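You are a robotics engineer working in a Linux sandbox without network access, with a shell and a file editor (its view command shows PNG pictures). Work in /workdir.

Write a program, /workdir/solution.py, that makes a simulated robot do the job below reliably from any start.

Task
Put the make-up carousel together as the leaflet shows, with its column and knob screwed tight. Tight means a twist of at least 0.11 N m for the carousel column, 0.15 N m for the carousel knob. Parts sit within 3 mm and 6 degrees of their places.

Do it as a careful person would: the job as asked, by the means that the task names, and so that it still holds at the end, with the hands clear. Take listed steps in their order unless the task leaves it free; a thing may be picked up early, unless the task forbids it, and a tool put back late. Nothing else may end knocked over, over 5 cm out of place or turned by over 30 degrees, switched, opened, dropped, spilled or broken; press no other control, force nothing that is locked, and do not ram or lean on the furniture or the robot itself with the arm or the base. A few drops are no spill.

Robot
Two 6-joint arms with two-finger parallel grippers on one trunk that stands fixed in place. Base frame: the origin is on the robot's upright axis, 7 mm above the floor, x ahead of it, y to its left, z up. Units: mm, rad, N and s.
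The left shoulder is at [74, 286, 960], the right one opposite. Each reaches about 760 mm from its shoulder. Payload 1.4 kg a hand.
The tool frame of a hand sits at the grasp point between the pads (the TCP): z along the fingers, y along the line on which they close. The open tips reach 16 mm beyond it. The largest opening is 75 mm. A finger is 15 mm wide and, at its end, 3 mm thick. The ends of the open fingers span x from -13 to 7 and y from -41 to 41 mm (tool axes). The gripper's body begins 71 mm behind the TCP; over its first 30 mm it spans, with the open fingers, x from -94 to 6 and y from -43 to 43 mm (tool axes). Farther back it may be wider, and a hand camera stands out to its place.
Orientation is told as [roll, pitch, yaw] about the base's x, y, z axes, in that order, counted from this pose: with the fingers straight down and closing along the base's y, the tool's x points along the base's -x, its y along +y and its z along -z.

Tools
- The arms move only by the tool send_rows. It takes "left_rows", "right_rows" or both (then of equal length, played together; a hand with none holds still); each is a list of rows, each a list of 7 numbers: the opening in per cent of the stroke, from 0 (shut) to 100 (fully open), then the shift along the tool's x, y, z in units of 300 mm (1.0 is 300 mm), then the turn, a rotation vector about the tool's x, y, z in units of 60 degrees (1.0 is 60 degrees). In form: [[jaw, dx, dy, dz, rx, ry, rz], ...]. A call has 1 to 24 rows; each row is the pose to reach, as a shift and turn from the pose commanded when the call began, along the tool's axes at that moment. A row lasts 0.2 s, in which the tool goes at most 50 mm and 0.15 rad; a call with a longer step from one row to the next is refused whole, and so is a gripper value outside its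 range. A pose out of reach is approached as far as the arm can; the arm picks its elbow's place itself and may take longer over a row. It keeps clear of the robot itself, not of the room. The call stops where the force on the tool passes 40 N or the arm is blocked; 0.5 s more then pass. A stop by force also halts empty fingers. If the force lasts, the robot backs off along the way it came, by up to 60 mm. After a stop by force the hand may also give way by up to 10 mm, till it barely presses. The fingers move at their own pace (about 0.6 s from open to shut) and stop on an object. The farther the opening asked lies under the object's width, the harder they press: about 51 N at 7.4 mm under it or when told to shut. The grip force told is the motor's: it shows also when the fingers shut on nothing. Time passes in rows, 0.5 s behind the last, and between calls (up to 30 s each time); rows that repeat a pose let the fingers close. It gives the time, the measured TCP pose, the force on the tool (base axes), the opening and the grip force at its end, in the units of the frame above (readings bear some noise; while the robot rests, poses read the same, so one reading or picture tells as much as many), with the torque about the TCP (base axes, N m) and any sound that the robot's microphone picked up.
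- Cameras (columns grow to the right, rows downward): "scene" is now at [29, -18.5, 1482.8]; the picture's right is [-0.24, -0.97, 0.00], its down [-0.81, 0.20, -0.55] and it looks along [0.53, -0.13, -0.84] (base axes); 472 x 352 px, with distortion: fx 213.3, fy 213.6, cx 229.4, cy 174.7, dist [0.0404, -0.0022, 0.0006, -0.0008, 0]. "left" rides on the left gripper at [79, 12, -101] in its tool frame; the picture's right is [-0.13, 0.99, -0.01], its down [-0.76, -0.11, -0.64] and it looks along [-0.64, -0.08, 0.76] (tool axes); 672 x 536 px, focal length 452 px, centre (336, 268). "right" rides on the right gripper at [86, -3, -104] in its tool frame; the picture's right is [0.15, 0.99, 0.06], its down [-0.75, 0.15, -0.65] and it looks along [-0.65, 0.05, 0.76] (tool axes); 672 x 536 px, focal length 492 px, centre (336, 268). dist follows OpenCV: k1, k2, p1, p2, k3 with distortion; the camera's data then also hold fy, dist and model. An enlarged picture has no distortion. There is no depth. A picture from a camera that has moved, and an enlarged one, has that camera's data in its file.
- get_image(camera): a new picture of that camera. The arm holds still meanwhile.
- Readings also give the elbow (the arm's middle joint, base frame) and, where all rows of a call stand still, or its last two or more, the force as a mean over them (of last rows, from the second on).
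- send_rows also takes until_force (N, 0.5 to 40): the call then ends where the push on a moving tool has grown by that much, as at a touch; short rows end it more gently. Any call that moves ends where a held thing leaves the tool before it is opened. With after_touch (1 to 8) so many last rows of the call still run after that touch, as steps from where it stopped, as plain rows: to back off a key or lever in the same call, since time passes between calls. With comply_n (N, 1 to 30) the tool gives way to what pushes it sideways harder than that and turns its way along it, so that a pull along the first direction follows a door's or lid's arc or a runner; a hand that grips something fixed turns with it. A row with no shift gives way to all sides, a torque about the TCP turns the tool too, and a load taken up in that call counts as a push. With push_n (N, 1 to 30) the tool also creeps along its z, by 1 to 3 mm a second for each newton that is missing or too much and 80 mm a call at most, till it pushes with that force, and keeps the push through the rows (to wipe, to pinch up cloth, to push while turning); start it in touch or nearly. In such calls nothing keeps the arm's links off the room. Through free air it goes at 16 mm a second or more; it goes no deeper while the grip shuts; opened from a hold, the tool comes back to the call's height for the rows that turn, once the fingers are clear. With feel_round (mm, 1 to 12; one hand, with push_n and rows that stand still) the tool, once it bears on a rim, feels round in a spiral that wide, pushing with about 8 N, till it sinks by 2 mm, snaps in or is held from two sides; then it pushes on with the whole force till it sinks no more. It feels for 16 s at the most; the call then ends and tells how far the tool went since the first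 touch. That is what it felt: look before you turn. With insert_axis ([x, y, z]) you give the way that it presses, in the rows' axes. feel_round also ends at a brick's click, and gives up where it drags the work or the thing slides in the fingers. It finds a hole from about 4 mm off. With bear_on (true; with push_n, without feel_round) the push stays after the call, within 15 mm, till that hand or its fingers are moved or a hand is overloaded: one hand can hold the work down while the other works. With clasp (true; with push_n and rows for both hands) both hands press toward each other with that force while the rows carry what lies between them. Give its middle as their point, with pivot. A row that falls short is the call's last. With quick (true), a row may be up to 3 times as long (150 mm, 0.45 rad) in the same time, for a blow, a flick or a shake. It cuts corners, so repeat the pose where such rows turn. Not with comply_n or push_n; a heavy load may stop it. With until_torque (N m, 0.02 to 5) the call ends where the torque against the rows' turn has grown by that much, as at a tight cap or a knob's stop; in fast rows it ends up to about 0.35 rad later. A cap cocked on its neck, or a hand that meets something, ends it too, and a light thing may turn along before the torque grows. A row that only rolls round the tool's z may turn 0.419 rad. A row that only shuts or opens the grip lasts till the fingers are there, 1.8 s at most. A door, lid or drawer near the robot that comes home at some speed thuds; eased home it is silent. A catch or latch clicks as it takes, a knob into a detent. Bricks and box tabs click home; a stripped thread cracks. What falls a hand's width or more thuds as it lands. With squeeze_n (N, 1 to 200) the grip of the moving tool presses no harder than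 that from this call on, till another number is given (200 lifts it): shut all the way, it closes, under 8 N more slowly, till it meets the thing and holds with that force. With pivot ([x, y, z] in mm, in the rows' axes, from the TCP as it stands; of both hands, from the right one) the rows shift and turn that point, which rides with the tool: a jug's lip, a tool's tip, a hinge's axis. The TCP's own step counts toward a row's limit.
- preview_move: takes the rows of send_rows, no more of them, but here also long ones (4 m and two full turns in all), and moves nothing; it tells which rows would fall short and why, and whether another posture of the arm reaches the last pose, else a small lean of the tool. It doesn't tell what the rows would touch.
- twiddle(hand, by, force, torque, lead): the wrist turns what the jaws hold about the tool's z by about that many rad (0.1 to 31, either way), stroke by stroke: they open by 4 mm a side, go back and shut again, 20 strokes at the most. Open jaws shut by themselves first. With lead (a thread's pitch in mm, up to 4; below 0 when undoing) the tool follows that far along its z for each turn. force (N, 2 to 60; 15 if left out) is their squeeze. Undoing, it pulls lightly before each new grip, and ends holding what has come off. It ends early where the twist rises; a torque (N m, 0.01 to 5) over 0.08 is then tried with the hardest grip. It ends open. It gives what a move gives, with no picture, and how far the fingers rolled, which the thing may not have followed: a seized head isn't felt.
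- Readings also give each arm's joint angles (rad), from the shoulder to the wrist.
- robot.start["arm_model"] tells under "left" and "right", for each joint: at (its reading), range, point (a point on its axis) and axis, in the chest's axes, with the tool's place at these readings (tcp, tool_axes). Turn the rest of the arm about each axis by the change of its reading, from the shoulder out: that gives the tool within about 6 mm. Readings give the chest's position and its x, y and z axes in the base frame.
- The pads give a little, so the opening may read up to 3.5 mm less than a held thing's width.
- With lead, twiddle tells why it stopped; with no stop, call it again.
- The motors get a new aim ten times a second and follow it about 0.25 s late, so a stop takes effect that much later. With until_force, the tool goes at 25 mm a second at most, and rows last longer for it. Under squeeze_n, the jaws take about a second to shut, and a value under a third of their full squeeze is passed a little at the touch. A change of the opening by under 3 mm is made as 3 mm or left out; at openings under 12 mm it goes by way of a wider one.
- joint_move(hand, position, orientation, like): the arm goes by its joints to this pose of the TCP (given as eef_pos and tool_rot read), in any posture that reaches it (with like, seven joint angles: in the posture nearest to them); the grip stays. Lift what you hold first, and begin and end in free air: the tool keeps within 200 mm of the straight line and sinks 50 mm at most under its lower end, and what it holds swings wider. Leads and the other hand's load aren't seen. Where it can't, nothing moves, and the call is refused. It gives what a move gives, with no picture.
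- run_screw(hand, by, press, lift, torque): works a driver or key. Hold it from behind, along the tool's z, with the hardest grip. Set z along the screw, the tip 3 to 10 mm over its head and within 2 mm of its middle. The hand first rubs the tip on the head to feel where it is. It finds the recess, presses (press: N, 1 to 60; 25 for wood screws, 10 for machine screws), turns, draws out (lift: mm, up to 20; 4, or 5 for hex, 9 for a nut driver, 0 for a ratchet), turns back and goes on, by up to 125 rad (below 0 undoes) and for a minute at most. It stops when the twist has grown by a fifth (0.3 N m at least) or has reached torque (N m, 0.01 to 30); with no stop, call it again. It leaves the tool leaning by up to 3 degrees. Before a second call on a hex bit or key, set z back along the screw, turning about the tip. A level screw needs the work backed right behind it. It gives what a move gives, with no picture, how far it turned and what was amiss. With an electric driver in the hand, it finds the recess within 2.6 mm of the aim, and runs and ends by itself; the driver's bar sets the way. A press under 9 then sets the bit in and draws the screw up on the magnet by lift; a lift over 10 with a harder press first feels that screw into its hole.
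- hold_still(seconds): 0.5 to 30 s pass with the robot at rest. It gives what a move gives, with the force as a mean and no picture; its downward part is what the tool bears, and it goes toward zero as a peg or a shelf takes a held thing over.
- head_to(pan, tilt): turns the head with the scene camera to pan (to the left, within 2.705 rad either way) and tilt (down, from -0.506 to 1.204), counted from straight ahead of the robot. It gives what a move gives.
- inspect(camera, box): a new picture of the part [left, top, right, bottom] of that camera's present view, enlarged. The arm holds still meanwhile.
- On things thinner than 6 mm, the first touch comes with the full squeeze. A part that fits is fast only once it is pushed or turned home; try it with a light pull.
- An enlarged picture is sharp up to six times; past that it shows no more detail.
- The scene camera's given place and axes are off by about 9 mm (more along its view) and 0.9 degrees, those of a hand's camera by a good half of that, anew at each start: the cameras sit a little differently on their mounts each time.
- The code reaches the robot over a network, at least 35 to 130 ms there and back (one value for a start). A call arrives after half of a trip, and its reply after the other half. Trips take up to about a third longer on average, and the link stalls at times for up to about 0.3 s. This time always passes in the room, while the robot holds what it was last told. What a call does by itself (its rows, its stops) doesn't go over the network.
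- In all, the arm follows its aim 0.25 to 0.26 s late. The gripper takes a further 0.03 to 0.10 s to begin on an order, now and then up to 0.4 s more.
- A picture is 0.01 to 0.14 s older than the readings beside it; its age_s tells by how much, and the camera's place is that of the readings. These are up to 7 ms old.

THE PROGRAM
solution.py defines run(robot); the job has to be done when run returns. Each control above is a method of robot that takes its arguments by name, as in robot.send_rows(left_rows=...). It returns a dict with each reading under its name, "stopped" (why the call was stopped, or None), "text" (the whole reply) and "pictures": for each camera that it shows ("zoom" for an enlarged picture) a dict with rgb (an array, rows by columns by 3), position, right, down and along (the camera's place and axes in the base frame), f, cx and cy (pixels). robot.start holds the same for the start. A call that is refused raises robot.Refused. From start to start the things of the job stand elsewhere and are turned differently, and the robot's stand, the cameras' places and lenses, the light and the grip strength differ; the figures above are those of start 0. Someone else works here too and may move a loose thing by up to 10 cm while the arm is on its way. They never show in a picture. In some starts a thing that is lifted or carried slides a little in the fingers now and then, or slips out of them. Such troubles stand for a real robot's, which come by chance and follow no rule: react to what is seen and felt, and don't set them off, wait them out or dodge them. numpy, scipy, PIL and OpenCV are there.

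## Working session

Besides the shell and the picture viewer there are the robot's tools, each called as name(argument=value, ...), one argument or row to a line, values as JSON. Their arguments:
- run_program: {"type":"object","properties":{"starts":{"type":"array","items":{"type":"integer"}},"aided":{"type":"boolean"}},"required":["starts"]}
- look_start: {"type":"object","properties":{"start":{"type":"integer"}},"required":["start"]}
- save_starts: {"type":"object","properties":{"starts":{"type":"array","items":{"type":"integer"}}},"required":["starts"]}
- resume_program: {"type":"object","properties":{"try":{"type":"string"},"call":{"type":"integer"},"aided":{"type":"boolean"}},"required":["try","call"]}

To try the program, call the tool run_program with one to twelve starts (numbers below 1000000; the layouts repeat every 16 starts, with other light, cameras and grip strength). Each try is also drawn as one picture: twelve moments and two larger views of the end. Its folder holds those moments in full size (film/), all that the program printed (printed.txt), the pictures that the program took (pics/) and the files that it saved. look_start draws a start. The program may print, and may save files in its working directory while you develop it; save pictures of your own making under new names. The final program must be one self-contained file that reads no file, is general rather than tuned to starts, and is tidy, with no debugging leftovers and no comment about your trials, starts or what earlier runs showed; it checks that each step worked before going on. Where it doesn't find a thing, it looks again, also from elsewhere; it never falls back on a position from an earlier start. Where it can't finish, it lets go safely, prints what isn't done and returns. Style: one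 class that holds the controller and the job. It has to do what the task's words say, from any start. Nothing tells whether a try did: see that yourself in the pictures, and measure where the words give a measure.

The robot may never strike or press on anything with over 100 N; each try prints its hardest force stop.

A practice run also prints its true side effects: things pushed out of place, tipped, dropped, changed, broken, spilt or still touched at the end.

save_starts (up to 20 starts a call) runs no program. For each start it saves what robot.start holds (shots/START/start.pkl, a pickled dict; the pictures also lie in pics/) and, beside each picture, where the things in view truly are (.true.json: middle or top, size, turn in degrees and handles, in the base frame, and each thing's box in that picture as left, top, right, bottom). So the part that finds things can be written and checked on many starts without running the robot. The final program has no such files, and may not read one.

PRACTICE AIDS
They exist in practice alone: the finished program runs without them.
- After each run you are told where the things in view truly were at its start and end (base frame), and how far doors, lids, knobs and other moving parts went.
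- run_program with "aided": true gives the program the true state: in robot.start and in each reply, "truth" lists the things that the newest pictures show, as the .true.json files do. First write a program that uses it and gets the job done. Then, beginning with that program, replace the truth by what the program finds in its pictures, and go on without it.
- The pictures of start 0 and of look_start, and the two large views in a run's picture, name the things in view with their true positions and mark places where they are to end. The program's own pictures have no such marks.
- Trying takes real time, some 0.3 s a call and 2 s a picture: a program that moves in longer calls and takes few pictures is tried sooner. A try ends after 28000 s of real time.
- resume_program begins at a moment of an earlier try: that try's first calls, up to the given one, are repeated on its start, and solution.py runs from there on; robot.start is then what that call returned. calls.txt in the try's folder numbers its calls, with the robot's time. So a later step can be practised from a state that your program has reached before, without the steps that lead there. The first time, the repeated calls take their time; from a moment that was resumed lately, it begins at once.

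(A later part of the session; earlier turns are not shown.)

```bash
cd /workdir && cat src/c_estimate.py
```

```text
# ---------------------------------------------------------------- the job

TABLE, SCALE, HEAD = 0, 1, slice(2, 8)
GOOD_FIT, SURE_FIT = 0.41, 0.46
NUDGED = (4, 4, 0.3, 0.005, 0.005, 0.1)
SLIPPED = (4, 0.3, 4, 0.03, 0.15, 0.03)
SEARCH_ORDER = ("lower tier", "upper tier", "foot", "cup", "divider", "column", "knob", "ring")
FOREIGN_HEIGHT, TRUNK_RADIUS, ARMS_APART = 28, 150, 12
JOINT_SPARE, RISE = 0.06, 65
LIFTING = np.array([0, -1, 0, 1, 0, 0])


class CarouselJob:
    """The estimate of the world, the control of both arms and the job's steps."""

    def __init__(self, robot):
        self.robot = robot
        self.random = np.random.default_rng(0)
        self.state = np.array([738.0, 1.0, 0, 0, 0, 0, 0, 0])
        self.covariance = np.diag([10, 0.05, 5, 5, 8, 0.01, 0.01, 0.01]) ** 2
        self.arms = [self.make_arm("left", 1), self.make_arm("right", -1)]
        self.parts = [Record(slot=self.add_states(np.zeros(6)), kind=kind, shape=shape, pose=None,
                             parent=None, arm=None, fitted=False, marked=True, seen=None)
                      for kind, shape in SHAPES.items() for _ in range(COUNTS.get(kind, 1))]
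        self.foot, self.ring, self.lower, self.column, self.upper, self.knob = (
            part for part in self.parts if part.kind not in COUNTS)
        self.lens = robot.start["pictures"]["scene"]
        self.table_room = self.free_room = np.full(MAP_POINTS.shape[:2], 999.0)
        self.overview = self.spot = None
        self.note(robot.start)

    # ------------------------------------------------------------ the estimate

    @property
    def scale(self):
        return self.state[SCALE]

    def add_states(self, spreads):
        first = len(self.state)
        self.state = np.pad(self.state, (0, len(spreads)))
        self.covariance = np.pad(self.covariance, (0, len(spreads)))
        self.covariance[first:, first:] = np.diag(spreads) ** 2
        return slice(first, len(self.state))

    def make_arm(self, name, side):
        base, read = shift(60, side * 300, 960), read_pose(self.robot.start, name)
        return Record(name=name, side=side, base=base, read=read, aim=read,
                      joints=joints_for(base, read), directions=np.zeros(6),
                      opening=STROKE, jaw=STROKE,
                      mount=inverse(read) @ camera_pose(self.robot.start["pictures"][name]),
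                      mount_slot=self.add_states([3.3, 3.3, 4.5, 0.006, 0.006, 0.006]),
                      error_slot=self.add_states(np.ones(JOINT_ERRORS.size + len(BUILD_ERRORS))),
                      drift_slot=self.add_states(DRIFT))

    def note(self, reply):
        """Take in the readings that a call gave."""
        self.reply = reply
        for arm in self.arms:
            arm.opening = reply[arm.name + "_grip_width"]
            self.note_pose(arm, read_pose(reply, arm.name))

    def note_pose(self, arm, read):
        joints = joints_for(arm.base, read)
        change = joints - arm.joints
        arm.read, arm.joints = read, joints
        arm.directions = np.clip(arm.directions + change / 0.003, -1, 1)
        arm.frames = joint_frames(arm.base, joints)
        arm.twists = error_twists(arm.frames, joints, arm.directions)
        # What the error model leaves over is new at every posture.
        kept, slot = np.exp(-length(change) / 0.5), arm.drift_slot
        self.state[slot] *= kept
        self.covariance[slot] *= kept
        self.covariance[:, slot] *= kept
        self.unsettle(arm, np.sqrt(1 - kept ** 2))

    def floor(self):
        """The base frame in the world, and the slopes of its twist by the state."""
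        slopes = np.zeros((6, len(self.state)))
        slopes[2, TABLE] = -1
        return shift(z=-self.state[TABLE]), slopes

    def corrected(self, pose, slopes, slot):
        """A pose and its slopes, after the twist that the state holds in a slot."""
        pose = pose @ motion(self.state[slot])
        slopes[:, slot] += adjoint(pose)
        return pose, slopes

    def locate_hand(self, arm):
        error, slopes = self.floor()
        for twists, step in zip(arm.twists, motion(arm.twists @ self.state[arm.error_slot])):
            slopes[:, arm.error_slot] += adjoint(error) @ twists
            error = error @ step
        return self.corrected(error @ arm.read, slopes, arm.drift_slot)

    def locate_camera(self, view):
        if view.arm:
            hand, slopes = self.locate_hand(view.arm)
            return self.corrected(hand @ view.arm.mount, slopes, view.arm.mount_slot)
        floor, slopes = self.floor()
        return self.corrected(floor @ view.given, slopes, HEAD)

    def locate_carrier(self, part):
        if part.arm:
            return self.locate_hand(part.arm)
        if part.parent:
            return self.locate(part.parent)
        return np.eye(4), np.zeros((6, len(self.state)))

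    def locate(self, part):
        carrier, slopes = self.locate_carrier(part)
        return self.corrected(carrier @ part.pose, slopes, part.slot)

    def where(self, part):
        return self.locate(part)[0]

    def hand(self, arm):
        return self.locate_hand(arm)[0]

    def loosen(self, part, spreads, frame=None):
        """Allow for a motion of the part, given in a frame (level axes if none)."""
        pose = self.where(part)
        frame = shift(*self.middle(part)) if frame is None else frame
        root = adjoint(inverse(pose) @ frame) * spreads
        self.covariance[part.slot, part.slot] += root @ root.T

    def middle(self, part):
        return self.where(part)[:3] @ (0, 0, part.shape.height * self.scale / 2, 1)

    def put(self, part, pose, spreads, parent=None, arm=None, frame=None, kept=(0,) * 6):
        """Set a part's pose in the world and what carries it from now on.

        What is known of the twist components that are marked in kept is carried
        over. These and the new spreads are in the frame (level axes if none).
        """
        slopes = self.locate(part)[1] if any(kept) else 0
        part.parent, part.arm = parent, arm
        carrier, carrier_slopes = self.locate_carrier(part)
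        part.pose = inverse(carrier) @ pose
        frame = shift(*self.middle(part)) if frame is None else frame
        rows = ((adjoint(inverse(pose) @ frame) * kept) @ adjoint(inverse(frame))
                @ (slopes - carrier_slopes))
        self.covariance[part.slot] = rows @ self.covariance
        self.covariance[:, part.slot] = self.covariance @ rows.T
        self.loosen(part, spreads, frame)

    def spread(self, slopes, blur):
        return slopes @ self.covariance @ slopes.T + np.diag(blur ** 2)

    def update(self, fit):
        """Take a fitted outline into the estimate."""
        cross = self.covariance @ fit.slopes.T
        gain = cross @ np.linalg.inv(np.eye(7) + fit.information @ self.spread(fit.slopes, fit.blur))
        self.state += gain @ fit.pull
        self.covariance -= gain @ fit.information @ cross.T
        self.covariance = (self.covariance + self.covariance.T) / 2
        for part in self.known():
            part.pose = part.pose @ motion(self.state[part.slot])
            self.state[part.slot] = 0

    def known(self):
        return [part for part in self.parts if part.pose is not None]

    def in_holder(self, part):
        return part.kind == "divider" and not (part.arm or part.parent) and part.pose[2, 2] > 0.7

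    def robot_balls(self, arm):
        """Balls that fill an arm and its hand, in the world."""
        return np.r_[move_balls(self.hand(arm), hand_balls(arm.opening, arm.mount[:3, 3])),
                     move_balls(self.floor()[0], arm_balls(arm.frames))]

    # ------------------------------------------------------------ seeing

    def view_from(self, picture, arm=None):
        """A view, with what stands in the way of sight at this moment."""
        view = make_view(picture, arm)
        if arm:
            self.note_pose(arm, view.given @ inverse(arm.mount))
        view.balls = move_balls(inverse(self.locate_camera(view)[0]),
                                np.vstack([self.robot_balls(each) for each in self.arms]))
        return view

    def hand_view(self, arm):
        return self.view_from(self.robot.get_image(camera=arm.name)["pictures"][arm.name], arm)

    def in_sight(self, view, part, pose, seen, points):
        """Which points of a part can be seen; pose is in the world, seen in the camera."""
        local = apply(seen, points)
        shown = in_picture(view, project(view, local)) & (local[:, 2] > 40)
        if not shown.any():
            return shown
        eye = inverse(seen)[:3, 3]
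        shown &= ~hidden_by_part(part.shape, points / self.scale, eye / self.scale, -0.4)
        shown &= ~hidden_by_balls(view.balls, local, np.zeros(3))
        line = unit(local.mean(0))
        size = length(local - local.mean(0)).max()
        for other in self.known():
            if other is part:
                continue
            frame = inverse(pose) @ self.where(other)
            middle = (seen @ frame)[:3] @ (0, 0, other.shape.height / 2, 1)
            reach = size + 1.1 * np.hypot(other.shape.radius, other.shape.height / 2)
            if length(middle - line * (middle @ line)) < reach:
                both = apply(inverse(frame), np.r_[points, [eye]]) / self.scale
                shown &= ~hidden_by_part(other.shape, both[:-1], both[-1], 0)
        return shown

    def visible_edges(self, view, part, pose, seen):
        edges = outline(part.shape, inverse(seen)[:3, 3] / self.scale, part.marked) * self.scale
        if self.in_holder(part):
            edges = edges[edges[:, 2] > 12]
        return edges[self.in_sight(view, part, pose, seen, edges[:, :3])]

    def fit(self, view, part, sighted=False):
        """Fit a part's outline near where it is expected; None if it isn't in sight.

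        A part that was just sighted in this view keeps to its place in it.
        """
        camera, camera_slopes = self.locate_camera(view)
        pose, slopes = self.locate(part)
        seen = inverse(camera) @ pose
        slopes = np.r_[adjoint(inverse(pose)) @ (slopes - camera_slopes),
                       np.eye(1, len(self.state), SCALE) / self.scale]
        blur = 0.1 * np.r_[1, 1, 1, np.full(4, 1 / part.shape.radius)]
        spread = 1.5 * self.spread(slopes, 4 * blur)
        if part.kind == "divider":
            # Seen edge on, a plate tells little of how it lies within its own plane.
            blur[[0, 2, 4]] *= 1 + 1.5 / max(abs(unit(inverse(seen)[:3, 3])[1]), 0.15) ** 2
        if sighted:
            across = np.c_[np.cross(unit(inverse(seen)[:3, 3]), np.eye(3)), np.zeros((3, 4))]
            spread = np.linalg.inv(np.linalg.inv(spread) + across.T @ across / 3 ** 2)
        fit = fit_outline(view, lambda at: self.visible_edges(view, part, pose, at),
                          seen, spread, self.random)
        if fit:
            fit.slopes, fit.blur = slopes, blur
        return fit

    def surprise(self, fit):
        """The square of how far a fit would move the estimate, in standard deviations."""
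        spread = self.spread(fit.slopes, fit.blur)
        pull = np.linalg.solve(np.eye(7) + fit.information @ spread, fit.pull)
        return pull @ spread @ pull

    def observe(self, view, part, moved=NUDGED, frame=None):
        """Look for a part where it is expected, then as far off as it may have moved.

        True if it is there, False if it isn't, None if the view can't tell.
        """
        fit = self.fit(view, part)
        if not fit or len(fit.edges) < np.clip(len(part.shape.edges) / 5, 35, 90):
            return None
        if fit.score < SURE_FIT + 0.05:
            before = self.covariance.copy()
            self.loosen(part, moved, frame)
            second = self.fit(view, part)
            self.covariance = before
            if second and second.score > fit.score + 0.05 and len(second.edges) >= 35:
                fit = second
        if fit.score < GOOD_FIT:
            return False
        for share in (0.1, 0.3, 1, 3):
            if self.surprise(fit) > 16:
                self.loosen(part, np.multiply(moved, share), frame)
                if view.arm:
                    self.unsettle(view.arm, 1)
        self.update(fit)
        return True

    def look(self, view, parts=None):
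        """Observe the parts in a view, the clearest first, and note which were seen."""
        camera = inverse(self.locate_camera(view)[0])

        def clearness(part):
            pose = self.where(part)
            edges = self.visible_edges(view, part, pose, camera @ pose)
            return len(edges) * (part.kind != "divider")

        for part in sorted(parts or self.known(), key=clearness, reverse=True):
            part.seen = (self.observe(view, part, SLIPPED, self.hand(part.arm)) if part.arm
                         else self.observe(view, part))

    def unsettle(self, arm, amount):
        """Allow for more of the tool's twist that its readings don't show."""
        self.covariance[arm.drift_slot, arm.drift_slot] += np.diag(amount * DRIFT) ** 2

    def observe_fingers(self, view):
        """Learn how a hand's camera sits from the outline of its own fingers."""
        arm = view.arm
        mount = arm.mount @ motion(self.state[arm.mount_slot])
        edges = []
        for side in (1, -1):
            pad_shows = side * mount[1, 3] < arm.opening / 2 - 8
            for corners in [FINGER_OUTSIDE] + [FINGER_BACK] * int(pad_shows):
                corners = (corners + (0, arm.opening / 2, 0)) * (1, side, 1)
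                edges += [segment_edge(a, b, 2) for a, b in zip(corners, corners[1:])]
        edges = np.vstack(edges)
        slopes = np.zeros((7, len(self.state)))
        slopes[:6, arm.mount_slot] = -adjoint(mount)
        blur = np.array([0.2, 0.1, 0.2, 0.005, 0.005, 0.005, 0.004])
        fit = fit_outline(
            view, lambda seen: edges[in_picture(view, project(view, apply(seen, edges[:, :3])), 45)],
            inverse(mount), self.spread(slopes, blur), self.random)
        if not fit or fit.score < GOOD_FIT:
            return False
        fit.slopes, fit.blur = slopes, blur
        self.update(fit)
        return True

    def enlarged(self, bearing, focal):
        """An enlarged picture of the head camera, round a bearing (right, down)."""
        lens = self.lens
        size = np.array(lens["rgb"].shape[1::-1])
        square = np.dot(bearing, bearing)
        k1, k2 = lens.get("dist", (0, 0))[:2]
        middle = (lens["cx"], lens["cy"]) + (1 + k1 * square + k2 * square ** 2) * lens["f"] * bearing
        half = size / 2 * lens["f"] / focal
        middle = np.clip(middle, half, size - half)
        box = np.r_[middle - half, middle + half].round(2).tolist()
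        return self.robot.inspect(camera="scene", box=box)["pictures"]["zoom"]

    def head_view(self, point):
        """A close view of a point from the head."""
        local = inverse(self.locate_camera(self.overview)[0])[:3] @ np.r_[point, 1]
        return self.view_from(self.enlarged(local[:2] / local[2], 1300))

    def table_view(self):
        """A sharp view of the whole table, pieced together from enlarged pictures."""
        focal, size = 850, np.array([1340, 670])
        whole = np.zeros((*size[::-1], 3), np.uint8)
        for bearing in itertools.product((-0.52, 0.52, 0), (-0.1925, 0.1925)):
            tile = self.enlarged(np.array(bearing), focal)
            ratio = focal / tile["f"]
            offset = size / 2 - 0.5 - ratio * (np.array([tile["cx"], tile["cy"]]) - 0.5)
            cv2.warpAffine(np.asarray(tile["rgb"], np.uint8), np.c_[np.eye(2) * ratio, offset],
                           size.tolist(), whole, borderMode=cv2.BORDER_TRANSPARENT)
        return self.view_from(dict(tile, rgb=whole, f=focal, cx=size[0] / 2, cy=size[1] / 2))

    # ------------------------------------------------------------ finding

    def view_tints(self, view):
        """The tints of a view's pixels, counted from the table's."""
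        x, y = grid(np.arange(420, 740, 10), np.arange(-500, 200, 10))
        pixels = project(view, apply(inverse(self.locate_camera(view)[0]), np.c_[x, y, 0 * x]))
        pixels = np.r_[pixels[in_picture(view, pixels)], [view.size / 3]]
        tint = tints(view.image)
        return tint - np.median(sample(tint, pixels[None])[0], axis=0)

    def map_table(self, view):
        """Map how far each spot lies from the table's rim and from foreign things."""
        pixels = project(view, apply(inverse(self.locate_camera(view)[0]), MAP_POINTS))
        tint = self.view_tints(view)
        bare = sample(has_colour("table", tint).astype(np.float32), pixels) > 0.5
        lit = bare & (sample(tint, pixels)[..., 0] > -0.5)
        _, labels, sizes, _ = cv2.connectedComponentsWithStats(
            cv2.erode(lit.astype(np.uint8), np.ones((5, 5))))
        largest = labels == 1 + sizes[1:, cv2.CC_STAT_AREA].argmax()
        table = cv2.fillConvexPoly(np.zeros(bare.shape, np.uint8),
                                   cv2.convexHull(cv2.findNonZero(largest.astype(np.uint8))), 1)
        self.table_room = MAP_CELL * cv2.distanceTransform(table, cv2.DIST_L2, 5)
        foreign = table & ~bare & (sample(self.unexplained(view), pixels) > 0.5)
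        foreign = cv2.morphologyEx(foreign, cv2.MORPH_OPEN, np.ones((3, 3)))
        self.free_room = MAP_CELL * cv2.distanceTransform(1 - foreign, cv2.DIST_L2, 5)

    def rest_poses(self, part, usual=True):
        """The usual, or else the unusual, ways for a part to rest on the table."""
        shape, yaws = part.shape, spins(36)
        centred = shift(z=-shape.height * self.scale / 2)
        standing = np.eye(4)[None]
        lying = yaws @ shift(z=shape.radius * self.scale) @ turn("y", 90 * DEG) @ centred
        if part.kind == "divider":
            return (turn("z", np.arange(36) * 5 * DEG) @ shift(z=8 * self.scale) if usual
                    else yaws[:18] @ shift(z=1.5 * self.scale) @ turn("x", 90 * DEG) @ centred)
        if shape.colour == "gold":
            return lying if usual else standing
        return lying if part.kind == "cup" and not usual else standing

    def likely_poses(self, view, part, rests, tint, fresh):
        """The places on the table where a part's colour and outline match best."""
        camera = inverse(self.locate_camera(view)[0])
        coloured = has_colour(part.shape.colour, tint).astype(np.float32)
        density = cv2.blur(coloured * fresh, (25, 25))
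        border = edge_directions(cv2.merge([cv2.GaussianBlur(30 * coloured, (0, 0), 1)] * 3))
        view = Record(**{**vars(view),
                         "fields": {0: (edge_field(view, 0) + border) * fresh[..., None]}})
        dx, dy = grid(*[np.arange(-51, 52, 3.0)] * 2)
        height = (rests[0] @ (0, 0, part.shape.height * 0.8, 1))[2]
        poses, scores = [np.zeros((0, 4, 4))], [[]]
        for x, y in zip(*grid(np.arange(290, 900, 105), np.arange(-680, 640, 105))):
            pixels = project(view, apply(camera, np.c_[x + dx, y + dy, height + 0 * dx]))
            near = sample(density, pixels[None])[0] > 0.1
            near &= on_map(self.table_room, np.c_[x + dx, y + dy]) > 0
            for rest in rests if near.any() else ():
                eye = inverse(camera @ shift(x, y) @ rest)[:3, 3] / self.scale
                edges = outline(part.shape, eye, part.shape.fold <= 2)
                edges = thinned(edges[~hidden_by_part(part.shape, edges[:, :3], eye, -0.4)], 48)
                trial = shift(x + dx[near], y + dy[near]) @ rest
                match = edge_match(view, edges * self.scale, camera @ trial, 1.5)
                best = np.argsort(-match)[:40]
                poses.append(trial[best])
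                scores.append(match[best])
        poses = np.vstack(poses)[np.argsort(-np.concatenate(scores))]
        chosen = []
        while len(poses) and len(chosen) < 8 + COUNTS.get(part.kind, 0):
            chosen.append(poses[0])
            poses = poses[length(poses[:, :3, 3] - poses[0, :3, 3]) > 11]
        return chosen

    def unexplained(self, view):
        """A mask of the pixels that show none of the known parts."""
        camera = inverse(self.locate_camera(view)[0])
        mask = np.ones(view.image.shape[:2], np.float32)
        for part in self.known():
            for piece in part.shape.pieces:
                points = apply(camera @ self.where(part), piece * self.scale)
                if points[:, 2].min() > 20:
                    hull = cv2.convexHull(project(view, points).round().astype(np.int32))
                    cv2.fillConvexPoly(mask, hull, 0)
        return cv2.erode(mask, np.ones((3, 3)))

    def looks_right(self, view, part, fit, tint, fresh):
        """Whether a fitted part covers fresh pixels of its colour, with the table round it."""
        shape = part.shape
        around = apply(inverse(self.where(part)) @ shift(*self.middle(part)[:2]),
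                       circle_edge(max(shape.radius, shape.height / 2) + 22, 0)[:, :3])
        for colour, points, share in ((shape.colour, shape.inside * self.scale, 0.25),
                                      ("table", around, 0.2)):
            pixels = project(view, apply(fit.pose, points))[None]
            counted = sample(fresh, pixels) > 0.5
            if counted.mean() < 0.2 or has_colour(colour, sample(tint, pixels)[counted]).mean() < share:
                return False
        return True

    def overlaps(self, part):
        """Whether a part, where it is thought to be, would run into another."""
        points = apply(self.where(part), part.shape.inside * self.scale)
        return any(self.distance(other, points).min() < (6 if part.kind == "divider" else -0.5)
                   for other in self.known() if other is not part)

    def distance(self, part, points):
        """Signed distance of points in the world from a part."""
        local = apply(inverse(self.where(part)), points) / self.scale
        return distance_to(part.shape, local) * self.scale

    def find(self, view, kind, usual=True):
        """Search a view of the table for the lost parts of one kind."""
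        lost = [part for part in self.parts if part.kind == kind and part.pose is None]
        if not lost:
            return
        tint, fresh = self.view_tints(view), self.unexplained(view)
        lean = 0.03 if kind in ("divider", "knob", "column") else 0.001

        def attempt(part, pose):
            part.marked = part.shape.fold <= 2
            self.put(part, pose, (3, 3, 20 * lean, lean, lean, 4 * lean))
            fit = None if self.overlaps(part) else self.fit(view, part, sighted=True)
            good = fit and fit.score > SURE_FIT and self.looks_right(view, part, fit, tint, fresh)
            part.pose = None
            return fit if good else None

        poses = self.likely_poses(view, lost[0], self.rest_poses(lost[0], usual), tint, fresh)
        fits = [(attempt(lost[0], pose), pose) for pose in poses]
        fits = sorted((pair for pair in fits if pair[0]),
                      key=lambda pair: (0.3 - pair[0].score) * np.sqrt(len(pair[0].edges)))
        wanted = len(lost)
        for first, pose in fits:
            fit = lost and first.score > fits[0][0].score - 0.1 and attempt(lost[0], pose)
            if fit:
                part = lost.pop(0)
                self.put(part, pose, (200, 200, 20 * lean, lean, lean, 20 * lean))
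                self.update(fit)
                if part.shape.fold > 2:
                    self.observe_turn(view, part)
                fresh = self.unexplained(view)
        if len(lost) < wanted:
            self.find(view, kind, usual)

    def observe_turn(self, view, part):
        """Find how a tier is turned, from scratch, by its ribs or seats."""
        pose, shape = self.where(part), part.shape
        seen = inverse(self.locate_camera(view)[0]) @ pose
        fine = turn("z", np.arange(-5, 5, 0.5) * DEG)
        turns, scores = [], []
        for coarse in turn("z", (np.arange(0, 360 / shape.fold, 10) + 5 - 180 / shape.fold) * DEG):
            marks = shape.edges[:shape.marks] * self.scale
            marks = marks[self.in_sight(view, part, pose @ coarse, seen @ coarse, marks[:, :3])]
            if len(marks) > 12:
                turns += list(coarse @ fine)
                scores += list(edge_match(view, marks, seen @ coarse @ fine, 0.7))
        if turns:
            part.marked = True
            self.put(part, pose @ turns[np.argmax(scores)], (0.5, 0.5, 0, 0, 0, 0.02),
                     part.parent, part.arm, pose, kept=(1, 1, 1, 1, 1, 0))
        return self.observe(view, part)
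```

```bash
cd /workdir && cat src/d_motion.py src/e_handling.py src/f_job.py
```

```text
    # ------------------------------------------------------------ planning

    def other(self, arm):
        return self.arms[arm is self.arms[0]]

    def held(self, arm):
        return next((part for part in self.known() if part.arm is arm), None)

    def scaled(self, poses):
        """Poses within a part of scale 1, for the parts' true size."""
        out = poses.copy()
        out[..., :3, 3] *= self.scale
        return out

    def rough_arm(self, arm):
        """An arm's base in the world and its joints' offsets, which are enough to plan by."""
        errors, twist = self.state[arm.error_slot], np.zeros(6)
        for error, (joint, component, spread) in zip(errors[JOINT_ERRORS.size:], BUILD_ERRORS):
            twist[component] += error * spread * (joint == 0)
        offsets = (errors[:JOINT_ERRORS.size].reshape(6, -1) * JOINT_ERRORS)[:, 0]
        return self.floor()[0] @ arm.base @ motion(twist), offsets

    def joints_at(self, arm, poses):
        """Roughly what the joints would read with the hand at poses in the world."""
        base, offsets = self.rough_arm(arm)
        return joints_for(base, poses) - offsets

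    def reading_for(self, arm, pose):
        """The tool pose that the motors would tell with the hand at a pose in the world."""
        read = joint_frames(arm.base, self.joints_at(arm, pose).clip(JOINT_LOW, JOINT_HIGH))[-1]
        for _ in range(3):
            joints = joints_for(arm.base, read).clip(JOINT_LOW, JOINT_HIGH)
            twists = error_twists(joint_frames(arm.base, joints), joints, arm.directions)
            there = Record(**{**vars(arm), "read": read, "twists": twists})
            read = read @ inverse(self.hand(there)) @ pose
        return read

    def gaps(self, arm, balls, ignored=()):
        """How far each of an arm's balls is from all else, up to some centimetres."""
        points, radii = balls[..., :3].reshape(-1, 3), balls[..., 3].ravel()
        foreign = np.hypot(on_map(self.free_room, points),
                           np.maximum(points[:, 2] - FOREIGN_HEIGHT, 0))
        distance = np.min([points[:, 2], foreign, length(points[:, :2]) - TRUNK_RADIUS], 0)
        for part in self.known():
            if part.arm is not arm and part not in ignored:
                reach = np.hypot(part.shape.radius, part.shape.height / 2) + 45
                near = length(points - self.middle(part)) < reach + radii
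                distance[near] = np.minimum(distance[near], self.distance(part, points[near]))
        if self.other(arm) not in ignored:
            others = self.robot_balls(self.other(arm))
            others = np.r_[others[:56:7], others[others[:, 3] > 8]]
            low, high = others[:, :3].min(0) - 130, others[:, :3].max(0) + 130
            near = ((points > low) & (points < high)).all(1)
            apart = (cdist(points[near], others[:, :3]) - others[:, 3]).min(1) - ARMS_APART
            distance[near] = np.minimum(distance[near], apart)
        return (distance - radii).reshape(balls.shape[:-1])

    def moving_balls(self, arm, opening):
        """Balls round a hand, with more to spare away from its tips, in tool axes."""
        balls = hand_balls(opening, arm.mount[:3, 3])
        balls[:, 3] += np.clip(-balls[:, 2] / 20, 0, 3)
        return balls

    def pose_costs(self, arm, poses, opening, ignored=(), rise=RISE):
        """How awkward each hand pose is, with the way up from it; infinite if impossible."""
        shape, poses = poses.shape[:-2], poses.reshape(-1, 4, 4)
        balls = self.moving_balls(arm, opening)
        costs = np.full(len(poses), np.inf)
        good = np.flatnonzero(joint_room(self.joints_at(arm, poses)) > JOINT_SPARE)
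        good = good[(poses[good, 2, :3] @ balls[:, :3].T + poses[good, 2, 3:] > balls[:, 3]).all(1)]
        for some in np.array_split(good, 1 + len(good) // 500):
            ways = np.array([backed_off(poses[some], share * rise) for share in (0, 0.4, 1)])
            room = joint_room(self.joints_at(arm, ways)).min(0)
            gaps = self.gaps(arm, move_balls(ways, balls), ignored).min(0)
            cost = (3 * np.maximum(0.3 - room, 0)
                    + 0.02 * length(np.maximum(np.minimum(2 * balls[:, 3], 10) - gaps, 0)))
            costs[some] = np.where((room > JOINT_SPARE) & (gaps.min(1) > 0), cost, np.inf)
        return costs.reshape(shape)

    def grips(self, part):
        """The hand's poses on a part, in the part's frame, by way and spin; and the ways' costs."""
        grip = GRIPS[part.kind]
        ways = self.scaled(grip.contacts) @ grip.hands
        balls = move_balls(ways, self.moving_balls(self.arms[0], self.opening_for(part)))
        gaps = self.scale * distance_to(part.shape, balls[..., :3].reshape(-1, 3) / self.scale)
        clear = (gaps.reshape(balls.shape[:-1]) > balls[..., 3]).all(-1)
        return Record(poses=grip.spins @ ways[clear][:, None], costs=(grip.costs * clear)[clear])

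    def opening_for(self, part):
        return min(GRIPS[part.kind].opening * self.scale, STROKE)

    def grip_costs(self, part, poses, grips):
        """The costs of grips on a part at some poses, by arm, pose, way and spin."""
        hands = poses[:, None, None] @ grips.poses
        return grips.costs[:, None] + lean_costs(hands) + [
            self.pose_costs(arm, hands, self.opening_for(part), (part, self.other(arm)))
            for arm in self.arms]

    def clear_way(self, arm, goal):
        """Joint angles along a way to the goal's that keeps the arm and its load clear."""
        base, offsets = self.rough_arm(arm)
        balls, load = self.moving_balls(arm, max(arm.opening, arm.jaw)), self.held(arm)
        if load:
            skin = np.r_[thinned(np.vstack(load.shape.pieces), 90), load.shape.inside[:20]]
            balls = np.r_[balls, np.c_[apply(load.pose, skin * self.scale), np.full(len(skin), 2)]]
        share = np.linspace(0, 1, 33)[:, None]
        direct = arm.joints + (goal - arm.joints) * share ** 2 * (3 - 2 * share)
        best, best_spare = None, -np.inf
        for effort in range(120):
            detour = 0.1 * min(effort, effort % 9) * LIFTING
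            detour = detour + self.random.normal(size=6) * 0.05 * (effort // 9)
            way = (direct + detour * np.sin(np.pi * share)).clip(JOINT_LOW + 0.03, JOINT_HIGH - 0.03)
            frames = joint_frames(base, way + offsets)
            gaps = self.gaps(arm, np.concatenate(
                [move_balls(frames[-1], balls), arm_balls(frames)], 1)).min(1)
            wanted = np.minimum(gaps[0] + 80 * share, gaps[-1] + 80 * (1 - share)).clip(None, 25)
            spare = (gaps - wanted.ravel()).min()
            if spare > best_spare:
                best, best_spare = way, spare
            if spare > -2:
                break
        if best_spare < -18:
            raise RuntimeError(f"the {arm.name} arm has no clear way")
        return best

    # ------------------------------------------------------------ moving

    def play(self, arm, poses, **options):
        """Send the tool through poses, given as its motors would read them."""
        way = [arm.aim]
        for pose in poses:
            step = inverse(way[-1]) @ pose
            rows = max(length(step[:3, 3]) / 48, length(turn_vector(step)) / 0.145)
            way += list(straight(way[-1], pose, int(rows) + 1))
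        for first in range(1, len(way), 24):
            some = np.array(way[first:first + 24])
            steps = inverse(arm.aim) @ some
            rows = np.c_[np.full(len(some), min(100 * arm.jaw / STROKE, 100)),
                         steps[:, :3, 3] / 300, turn_vector(steps) / (60 * DEG)]
            self.note(self.robot.send_rows(**{arm.name + "_rows": rows.tolist()}, **options))
            arm.aim = arm.read if self.reply["stopped"] else some[-1]
            if self.reply["stopped"]:
                raise RuntimeError(f"the {arm.name} arm was stopped: {self.reply['stopped']}")

    def set_jaw(self, arm, opening, squeeze=200):
        arm.jaw = opening
        self.play(arm, [arm.aim], squeeze_n=squeeze)

    def travel(self, arm, pose):
        """Take the hand to a pose by a clear way, starting and ending gently."""
        goal = self.reading_for(arm, pose)
        way = self.clear_way(arm, joints_for(arm.base, goal))
        poses = joint_frames(arm.base, way)[-1]
        steps = inverse(poses[:-1]) @ poses[1:]
        rows = np.r_[0, np.cumsum(np.maximum(length(steps[:, :3, 3]) / 44,
                                             length(turn_vector(steps)) / 0.135))]
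        count = np.arange(1, int(rows[-1]) + 4)
        done = np.cumsum(np.minimum(count, count[::-1]).clip(None, 3))
        joints = np.transpose([np.interp(done / done[-1] * rows[-1], rows, each) for each in way.T])
        self.play(arm, [*joint_frames(arm.base, joints[:-1])[-1], goal])

    def move(self, arm, pose, pace=15):
        """Go straight to a pose, by pace mm a row, allowing for the lag that the arm has now."""
        goal = self.reading_for(arm, pose) @ inverse(arm.read) @ arm.aim
        self.play(arm, straight(arm.aim, goal, int(length((goal - arm.aim)[:3, 3]) / pace) + 1))

    def nudge(self, arm, *steps):
        """Shift the hand's aim slowly by one step after the other."""
        way = [arm.aim]
        for step in steps:
            way += list(straight(way[-1], shift(*step) @ way[-1], int(length(step) / 2.5) + 1))
        self.play(arm, way[1:])

    def wiggle(self, arm, radius):
        """Circle the hand's aim outward to a radius and back to where it was."""
        share = np.arange(1, 25) / 24
        radii, angles = radius * np.sin(np.pi * share), 6 * np.pi * share
        self.play(arm, shift(radii * np.cos(angles), radii * np.sin(angles)) @ arm.aim)

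    def settle(self, arm, pose, tolerance=1.0, point=None):
        """Nudge the hand till a point that goes with it (the TCP if none) is in place."""
        goal = self.reading_for(arm, pose)
        local = np.r_[0, 0, 0, 1] if point is None else inverse(pose) @ np.r_[point, 1]
        for _ in range(10):
            miss = (goal - arm.read)[:3] @ local
            if length(turn_vector(inverse(goal) @ arm.read)) > 0.016:
                self.play(arm, straight(arm.aim, goal @ inverse(arm.read) @ arm.aim, 2))
            elif length(miss * (1, 1, 0.4)) > tolerance:
                self.play(arm, [shift(*miss * np.clip(length(miss) / 5, 0.55, 0.9)) @ arm.aim])
            else:
                break

    def park(self, arm):
        pose = (self.floor()[0] @ shift(170, 560 * arm.side, 1000)
                @ turn("z", 65 * DEG * arm.side) @ TOOL_DOWN)
        if length((pose - self.hand(arm))[:3, 3]) > 40:
            self.travel(arm, pose)

    # ------------------------------------------------------------ getting to know the scene

    def loose(self):
        return [part for part in self.known() if not (part.arm or part.parent)]

    def survey(self):
        """Clear the view of the table, check the loose parts and search for lost ones."""
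        for arm in self.arms:
            self.park(arm)
        view = self.overview = self.table_view()
        for part in self.loose():
            if self.observe(view, part) is False:
                part.pose = None
        self.map_table(view)
        for usual, kind in itertools.product((True, False), SEARCH_ORDER):
            self.find(view, kind, usual)
        self.map_table(view)

    def viewpoints(self, arm, point, distance=250):
        """The hand poses, in free air, from which its camera looks at a point."""
        yaw, tilt, roll = np.multiply(grid(range(0, 360, 15), range(-45, 20, 15), (-25, 0, 25)), DEG)
        poses = (shift(*point) @ turn("z", yaw) @ turn("x", roll) @ TOOL_DOWN @ turn("y", -tilt)
                 @ shift(*-arm.mount[:3] @ (0, 0, distance, 1)))
        return poses[np.isfinite(self.pose_costs(arm, poses, STROKE, rise=-40))]

    def calibrate(self, arm):
        """Learn an arm's errors from pictures of its fingers, and of the parts in many postures."""
        points = sorted((self.middle(part) for part in self.known() if part.kind != "divider"),
                        key=lambda point: length(point[:2] - arm.base[:2, 3]))
        poses = np.vstack([self.viewpoints(arm, point, 280) for point in points[:5]])
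        joints = self.joints_at(arm, poses) * (2, 1, 1, 1, 1.5, 0.7)
        novelty = 9 - length(joints - joints.mean(0))
        for opening in (STROKE * share for share in (0.15, 0.5, 1, 1, 1, 1)):
            chosen = novelty.argmax()
            novelty = np.minimum(novelty, length(joints - joints[chosen]))
            changed, arm.jaw = arm.jaw != opening, opening
            self.travel(arm, poses[chosen])
            view = self.hand_view(arm)
            if changed:
                self.observe_fingers(view)
            self.look(view)
        self.park(arm)

    def reach_to(self, points):
        """How far points lie from each arm's upright axis."""
        return np.array([length(points[..., :2] - arm.base[:2, 3]) for arm in self.arms])

    def room_beside(self, part, points):
        """How far spots on the table lie from a part, or from the holder that it stands in."""
        middle = self.middle(part)
        if self.in_holder(part):
            return length(points[:, :2] - middle[:2]) - 55
        if self.where(part)[2, 2] > 0.7:
            return length(points[:, :2] - middle[:2]) - part.shape.radius * self.scale
        return self.distance(part, points + middle * UP)

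    def choose_spot(self):
        """Choose where to build: on the table, near both arms, with few parts in the way."""
        x, y = grid(np.arange(370, 600, 8), np.arange(-240, 200, 8))
        spots = np.c_[x, y, 0 * x]
        radius = self.lower.shape.radius * self.scale
        reach = self.reach_to(spots)
        cost = (reach[1] + 0.6 * reach[0] + 2 * np.maximum(reach.max(0) - 560, 0)
                + 30 * np.maximum(radius - 12 - on_map(self.table_room, spots), 0)
                + 30 * np.maximum(radius + 15 - on_map(self.free_room, spots), 0))
        for part in self.known():
            if part is not self.foot:
                overlap = np.maximum(radius + 15 - self.room_beside(part, spots), 0)
                cost += 30 * overlap if self.in_holder(part) else 25 * (overlap > 0)
        self.spot = spots[cost.argmin()]

    def free_spots(self, part):
        """A few bare spots that a part fits on: handy for either arm, and for both."""
        x, y = grid(np.arange(320, 700, 10), np.arange(-500, 500, 10))
        spots = np.c_[x, y, 0 * x]
        room = np.min([on_map(self.table_room, spots), on_map(self.free_room, spots),
                       length(spots - self.spot) - self.lower.shape.radius * self.scale - 10]
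                      + [self.room_beside(other, spots) for other in self.known()
                         if other is not part], 0)
        room -= max(part.shape.radius, part.shape.height / 2) * self.scale
        cost = 2 * np.maximum(50 - room, 0) + 100 * np.maximum(12 - room, 0)
        reach = abs(self.reach_to(spots) - 400)
        return spots[[(cost + way).argmin() for way in (*reach, reach.max(0))]]

    # ------------------------------------------------------------ handling

    def take(self, part, goals):
        """Pick a part up so that it can be set at one of the goals; gives the arm.

        Where no grip serves both ends, the part is first set down on the table in
        a handier way.
        """
        grips = self.grips(part)
        there = self.grip_costs(part, goals, grips).min((1, 3))
        for _ in range(3):
            here = self.grip_costs(part, self.where(part)[None], grips)[:, 0]
            if np.isinf(here.min()):
                raise RuntimeError(f"the {part.kind} is out of reach")
            if (here.min(2) + there).min() < 6:
                return self.pick(part, grips, here + there[..., None])
            rests = np.r_[self.rest_poses(part)[::4], self.rest_poses(part, False)[:1]]
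            rests = rests[:1] if part.shape.colour != "gold" else rests
            rests = (shift(*self.free_spots(part).T)[:, None] @ rests).reshape(-1, 4, 4)
            between = self.grip_costs(part, rests, grips).min(3)
            costs = sum((between + end[:, None]).min((0, 2)) for end in (here.min(2), there))
            if np.isinf(costs.min()):
                break
            best = costs.argmin()
            self.pick(part, grips, here + between[:, best, :, None])
            self.set_down(part, rests[[best]])
        raise RuntimeError(f"no grip brings the {part.kind} to its place")

    def pick(self, part, grips, costs):
        """Pick a part up with the cheapest arm and grip; gives the arm."""
        side, way, spin = np.unravel_index(costs.argmin(), costs.shape)
        arm, grip = self.arms[side], grips.poses[way, spin]
        self.park(self.other(arm))
        self.reach_for(arm, part, grip)
        self.close_on(arm, part, grip)
        self.move(arm, shift(z=RISE) @ self.hand(arm), 10)
        self.check_hold(part)
        return arm

    def reach_for(self, arm, part, grip, rise=RISE):
        """Bring the open fingers round a part, watching it on the way."""
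        planned = self.where(part)
        arm.jaw = STROKE
        self.travel(arm, backed_off(planned @ grip, rise))
        for height in (0.45 * rise, 0):
            self.look(self.hand_view(arm))
            if not part.seen:
                self.look(self.head_view(self.middle(part)), [part])
            if part.seen is False or length((self.where(part) - planned)[:3, 3]) > 15:
                raise RuntimeError(f"the {part.kind} isn't where it was")
            arm.jaw = self.opening_for(part)
            pose = backed_off(self.where(part) @ grip, height)
            self.move(arm, pose, 10)
            self.settle(arm, pose, 1.5)

    def close_on(self, arm, part, grip):
        """Shut the fingers on a part, which centres it between them."""
        self.set_jaw(arm, 0, GRIPS[part.kind].squeeze)
        width = GRIPS[part.kind].width * self.scale
        if not 0.85 * width - 1.6 < arm.opening < 1.1 * width + 3:
            raise RuntimeError(f"the fingers missed the {part.kind}")
        hand, pose = self.hand(arm), self.where(part)
        closing, centre = (pose @ grip)[:3, [1, 3]].T
        across = hand[:3, 1] * (hand[:3, 1] @ (hand[:3, 3] - centre))
        self.put(part, shift(*across) @ swing(closing, hand[:3, 1], centre) @ pose,
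                 (0.7, 0.25, 0.7, 0.015, 0.03, 0.01), arm=arm, frame=hand, kept=(1, 0, 1, 0, 1, 0))

    def check_hold(self, part):
        """See how a part sits in the fingers, and that it still does."""
        arm = part.arm
        if arm.opening < 0.5 * GRIPS[part.kind].width - 0.6:
            raise RuntimeError(f"the {part.kind} slipped out of the fingers")
        self.loosen(part, np.multiply(SLIPPED, 0.1), self.hand(arm))
        self.look(self.hand_view(arm))

    def bring_over(self, part, goals, height):
        """Carry a held part to above the handiest of the goals; gives that goal."""
        arm, grip = part.arm, GRIPS[part.kind]
        goals = (goals[:, None] @ grip.spins).reshape(-1, 4, 4)
        hands = shift(z=3) @ goals @ inverse(part.pose)
        costs = lean_costs(hands) + self.pose_costs(arm, hands, self.opening_for(part), rise=height - 3)
        if np.isinf(costs.min()):
            raise RuntimeError(f"the {part.kind} can't be put in place as it is held")
        self.travel(arm, shift(z=height - 3) @ hands[costs.argmin()])
        return goals[costs.argmin()]

    def steer(self, part, pose, tolerance=None, pace=10):
        """Move a held part to a pose; with a tolerance, till its origin is that near."""
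        self.move(part.arm, pose @ inverse(part.pose), pace)
        if tolerance:
            self.settle(part.arm, pose @ inverse(part.pose), tolerance, pose[:3, 3])

    def let_go(self, part, pose, spreads, parent=None):
        """Open the hand from a part that is to stay at about this pose, and back off."""
        arm = part.arm
        self.play(arm, straight(arm.aim, arm.read, 2))
        self.put(part, pose, spreads, parent)
        self.set_jaw(arm, self.opening_for(part))
        self.move(arm, backed_off(self.hand(arm), RISE - 10), 10)
        self.set_jaw(arm, STROKE)
        self.look(self.hand_view(arm))

    def set_down(self, part, goals):
        """Set a held part on the table, at one of the goals."""
        goal = self.bring_over(part, goals, RISE)
        self.check_hold(part)
        self.steer(part, shift(z=8) @ goal, 3)
        self.steer(part, shift(z=-8) @ goal, pace=3)
        pose = shift(*(self.where(part) - goal)[:2, 3]) @ goal
        self.let_go(part, pose, (2, 2, 0.1, 0.003, 0.003, 0.03))

    def set_aside(self, part):
        """Move a part to a bare spot, resting as it does now."""
        pose = shift(*-self.middle(part)[:2]) @ self.where(part)
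        turns = spins(8 if pose[2, 2] < 0.7 or part.shape.fold > 1 else 1)
        goals = (shift(*self.free_spots(part).T)[:, None] @ turns @ pose).reshape(-1, 4, 4)
        self.take(part, goals)
        self.set_down(part, goals)

    # ------------------------------------------------------------ the steps

    def clear_spot(self):
        for part in self.loose():
            room = self.room_beside(part, self.spot[None])[0] - self.lower.shape.radius * self.scale
            if room < 10 and not (part is self.foot or part.fitted or self.in_holder(part)):
                self.set_aside(part)

    def place_foot(self):
        self.choose_spot()
        self.clear_spot()
        goals = shift(*self.spot)[None]
        self.take(self.foot, goals)
        self.set_down(self.foot, goals)
        self.foot.fitted = True

    def insert(self, part, parent, seats):
        """Pick a part up and lead it into the mouth of one of its seats; gives that seat."""
        seats, mouth = self.scaled(seats), MOUTHS[part.kind] * self.scale
        arm = self.take(part, self.where(parent) @ seats)
        frame = self.where(parent)
        seat = inverse(frame) @ self.bring_over(part, frame @ seats, mouth + 30)
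        # A divider comes down clear of the hub, then finds its slot by leaning on it.
        outward = unit(seat[:3, 3] * (1, 1, 0)) * (part.kind == "divider")
        for _ in range(5):
            for spare, tolerance in ((13, 1.5), (3.5, 0.7)):
                self.check_hold(part)
                self.look(self.head_view(self.middle(part)), [part, parent])
                over = shift(*2.5 * outward + (mouth + spare) * UP)
                self.steer(part, self.where(parent) @ over @ seat, tolerance)
            self.nudge(arm, self.where(parent)[:3, :3] @ outward * -4.5, -13 * UP)
            for radius in (3, 6, None):
                if self.offset(part, parent, seat)[2, 3] < mouth - 5.5:
                    return seat
                if radius:
                    self.wiggle(arm, radius)
            self.steer(part, self.where(parent) @ shift(z=mouth + 20) @ seat)
        raise RuntimeError(f"the {part.kind} doesn't go into its seat")

    def offset(self, part, parent, seat):
        """A part's pose, counted from its seat."""
        return inverse(self.where(parent) @ seat) @ self.where(part)

    def lay_on(self, part, parent, seats):
        seat = self.insert(part, parent, seats)
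        self.nudge(part.arm, -(self.offset(part, parent, seat)[2, 3] + 5) * UP)
        if self.offset(part, parent, seat)[2, 3] > 2 and part.shape.colour != 'gold':
            self.wiggle(part.arm, 4)
        self.let_go(part, self.where(parent) @ seat, (2, 2, 3, 0.04, 0.04, 0.04), parent)
        return seat

    # ------------------------------------------------------------ screwing

    def plan_stroke(self, arm, part):
        """The grips on a part along the longest clockwise stroke that an arm has room for."""
        grip, best, best_worth = GRIPS[part.kind], None, 1
        contact = self.scaled(grip.contacts[-1, 0])
        for hand in grip.hands[grip.hands[:, 2, 2] < -0.6]:
            grips = spins(48)[::-1] @ contact @ hand
            good = np.isfinite(self.pose_costs(arm, self.where(part) @ grips, self.opening_for(part),
                                               (part,), -8))
            for first in np.flatnonzero(good & ~np.roll(good, 1)):
                count = np.roll(good, -first).argmin()
                if count * hand[2, 2] ** 2 > best_worth:
                    best, best_worth = np.roll(grips, -first, 0)[:count], count * hand[2, 2] ** 2
        if best is None:
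            raise RuntimeError(f"there is no room to turn the {part.kind}")
        return best

    def plan_brace(self, arm):
        """A divider to hold the carousel by, and a grip on it that leans far outward."""
        dividers = [part for part in self.parts if part.kind == "divider"]
        spin, depth, tilt = grid((0, np.pi), (-20, -10, 10, 20), np.r_[-55:-30:5, 45:80:5] * DEG)
        grips = (self.scaled(shift(depth, 0, 38)) @ turn("z", spin) @ TOOL_DOWN @ turn("y", -tilt)
                 @ shift(1.5, 0, -10))
        poses = np.array([self.where(part) @ grips for part in dividers])
        balls = move_balls(inverse(self.where(self.lower)) @ poses, self.moving_balls(arm, 0))
        # The space above the carousel belongs to the hand that screws.
        intrusion = (np.minimum(160 - length(balls[..., :2]), balls[..., 2] - 100) + balls[..., 3])
        costs = (self.pose_costs(arm, poses, 20, (self.other(arm),), 40)
                 + 0.03 * intrusion.max(-1) + (tilt < 0))
        if np.isinf(costs.min()):
            raise RuntimeError("there is no room to hold the carousel")
        which, way = np.unravel_index(costs.argmin(), costs.shape)
        return dividers[which], grips[way]

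    def brace(self, arm):
        """Pinch a divider, so that the carousel can't turn along."""
        divider, grip = self.plan_brace(arm)
        self.reach_for(arm, divider, grip, 40)
        self.set_jaw(arm, 0, 45)

    def twist_on(self, arm):
        """The clockwise twist that an arm's springy joints put on the carousel, in N m."""
        frames = self.hand(arm) @ inverse(arm.read) @ np.array(arm.frames[:6])
        axes = frames[np.arange(6), :3, ["xyz".index(axis) for axis in JOINT_AXES]]
        levers = (self.middle(self.lower) - frames[:, :3, 3]) / 1000
        torques = STIFFNESS * (joints_for(arm.base, arm.aim) - arm.joints)
        return -np.linalg.solve(np.c_[np.cross(axes, levers), axes], torques)[5]

    def sweep(self, arm, poses, depth=0):
        """Take the hand through poses, keeping its lag in height and losing the rest."""
        lag = (arm.aim - arm.read)[:3, 3]
        fades = np.linspace(1, 0, len(poses))
        self.play(arm, [shift(*lag[:2] * fade, -2 - depth) @ self.reading_for(arm, pose)
                        for pose, fade in zip(poses, fades)])
```

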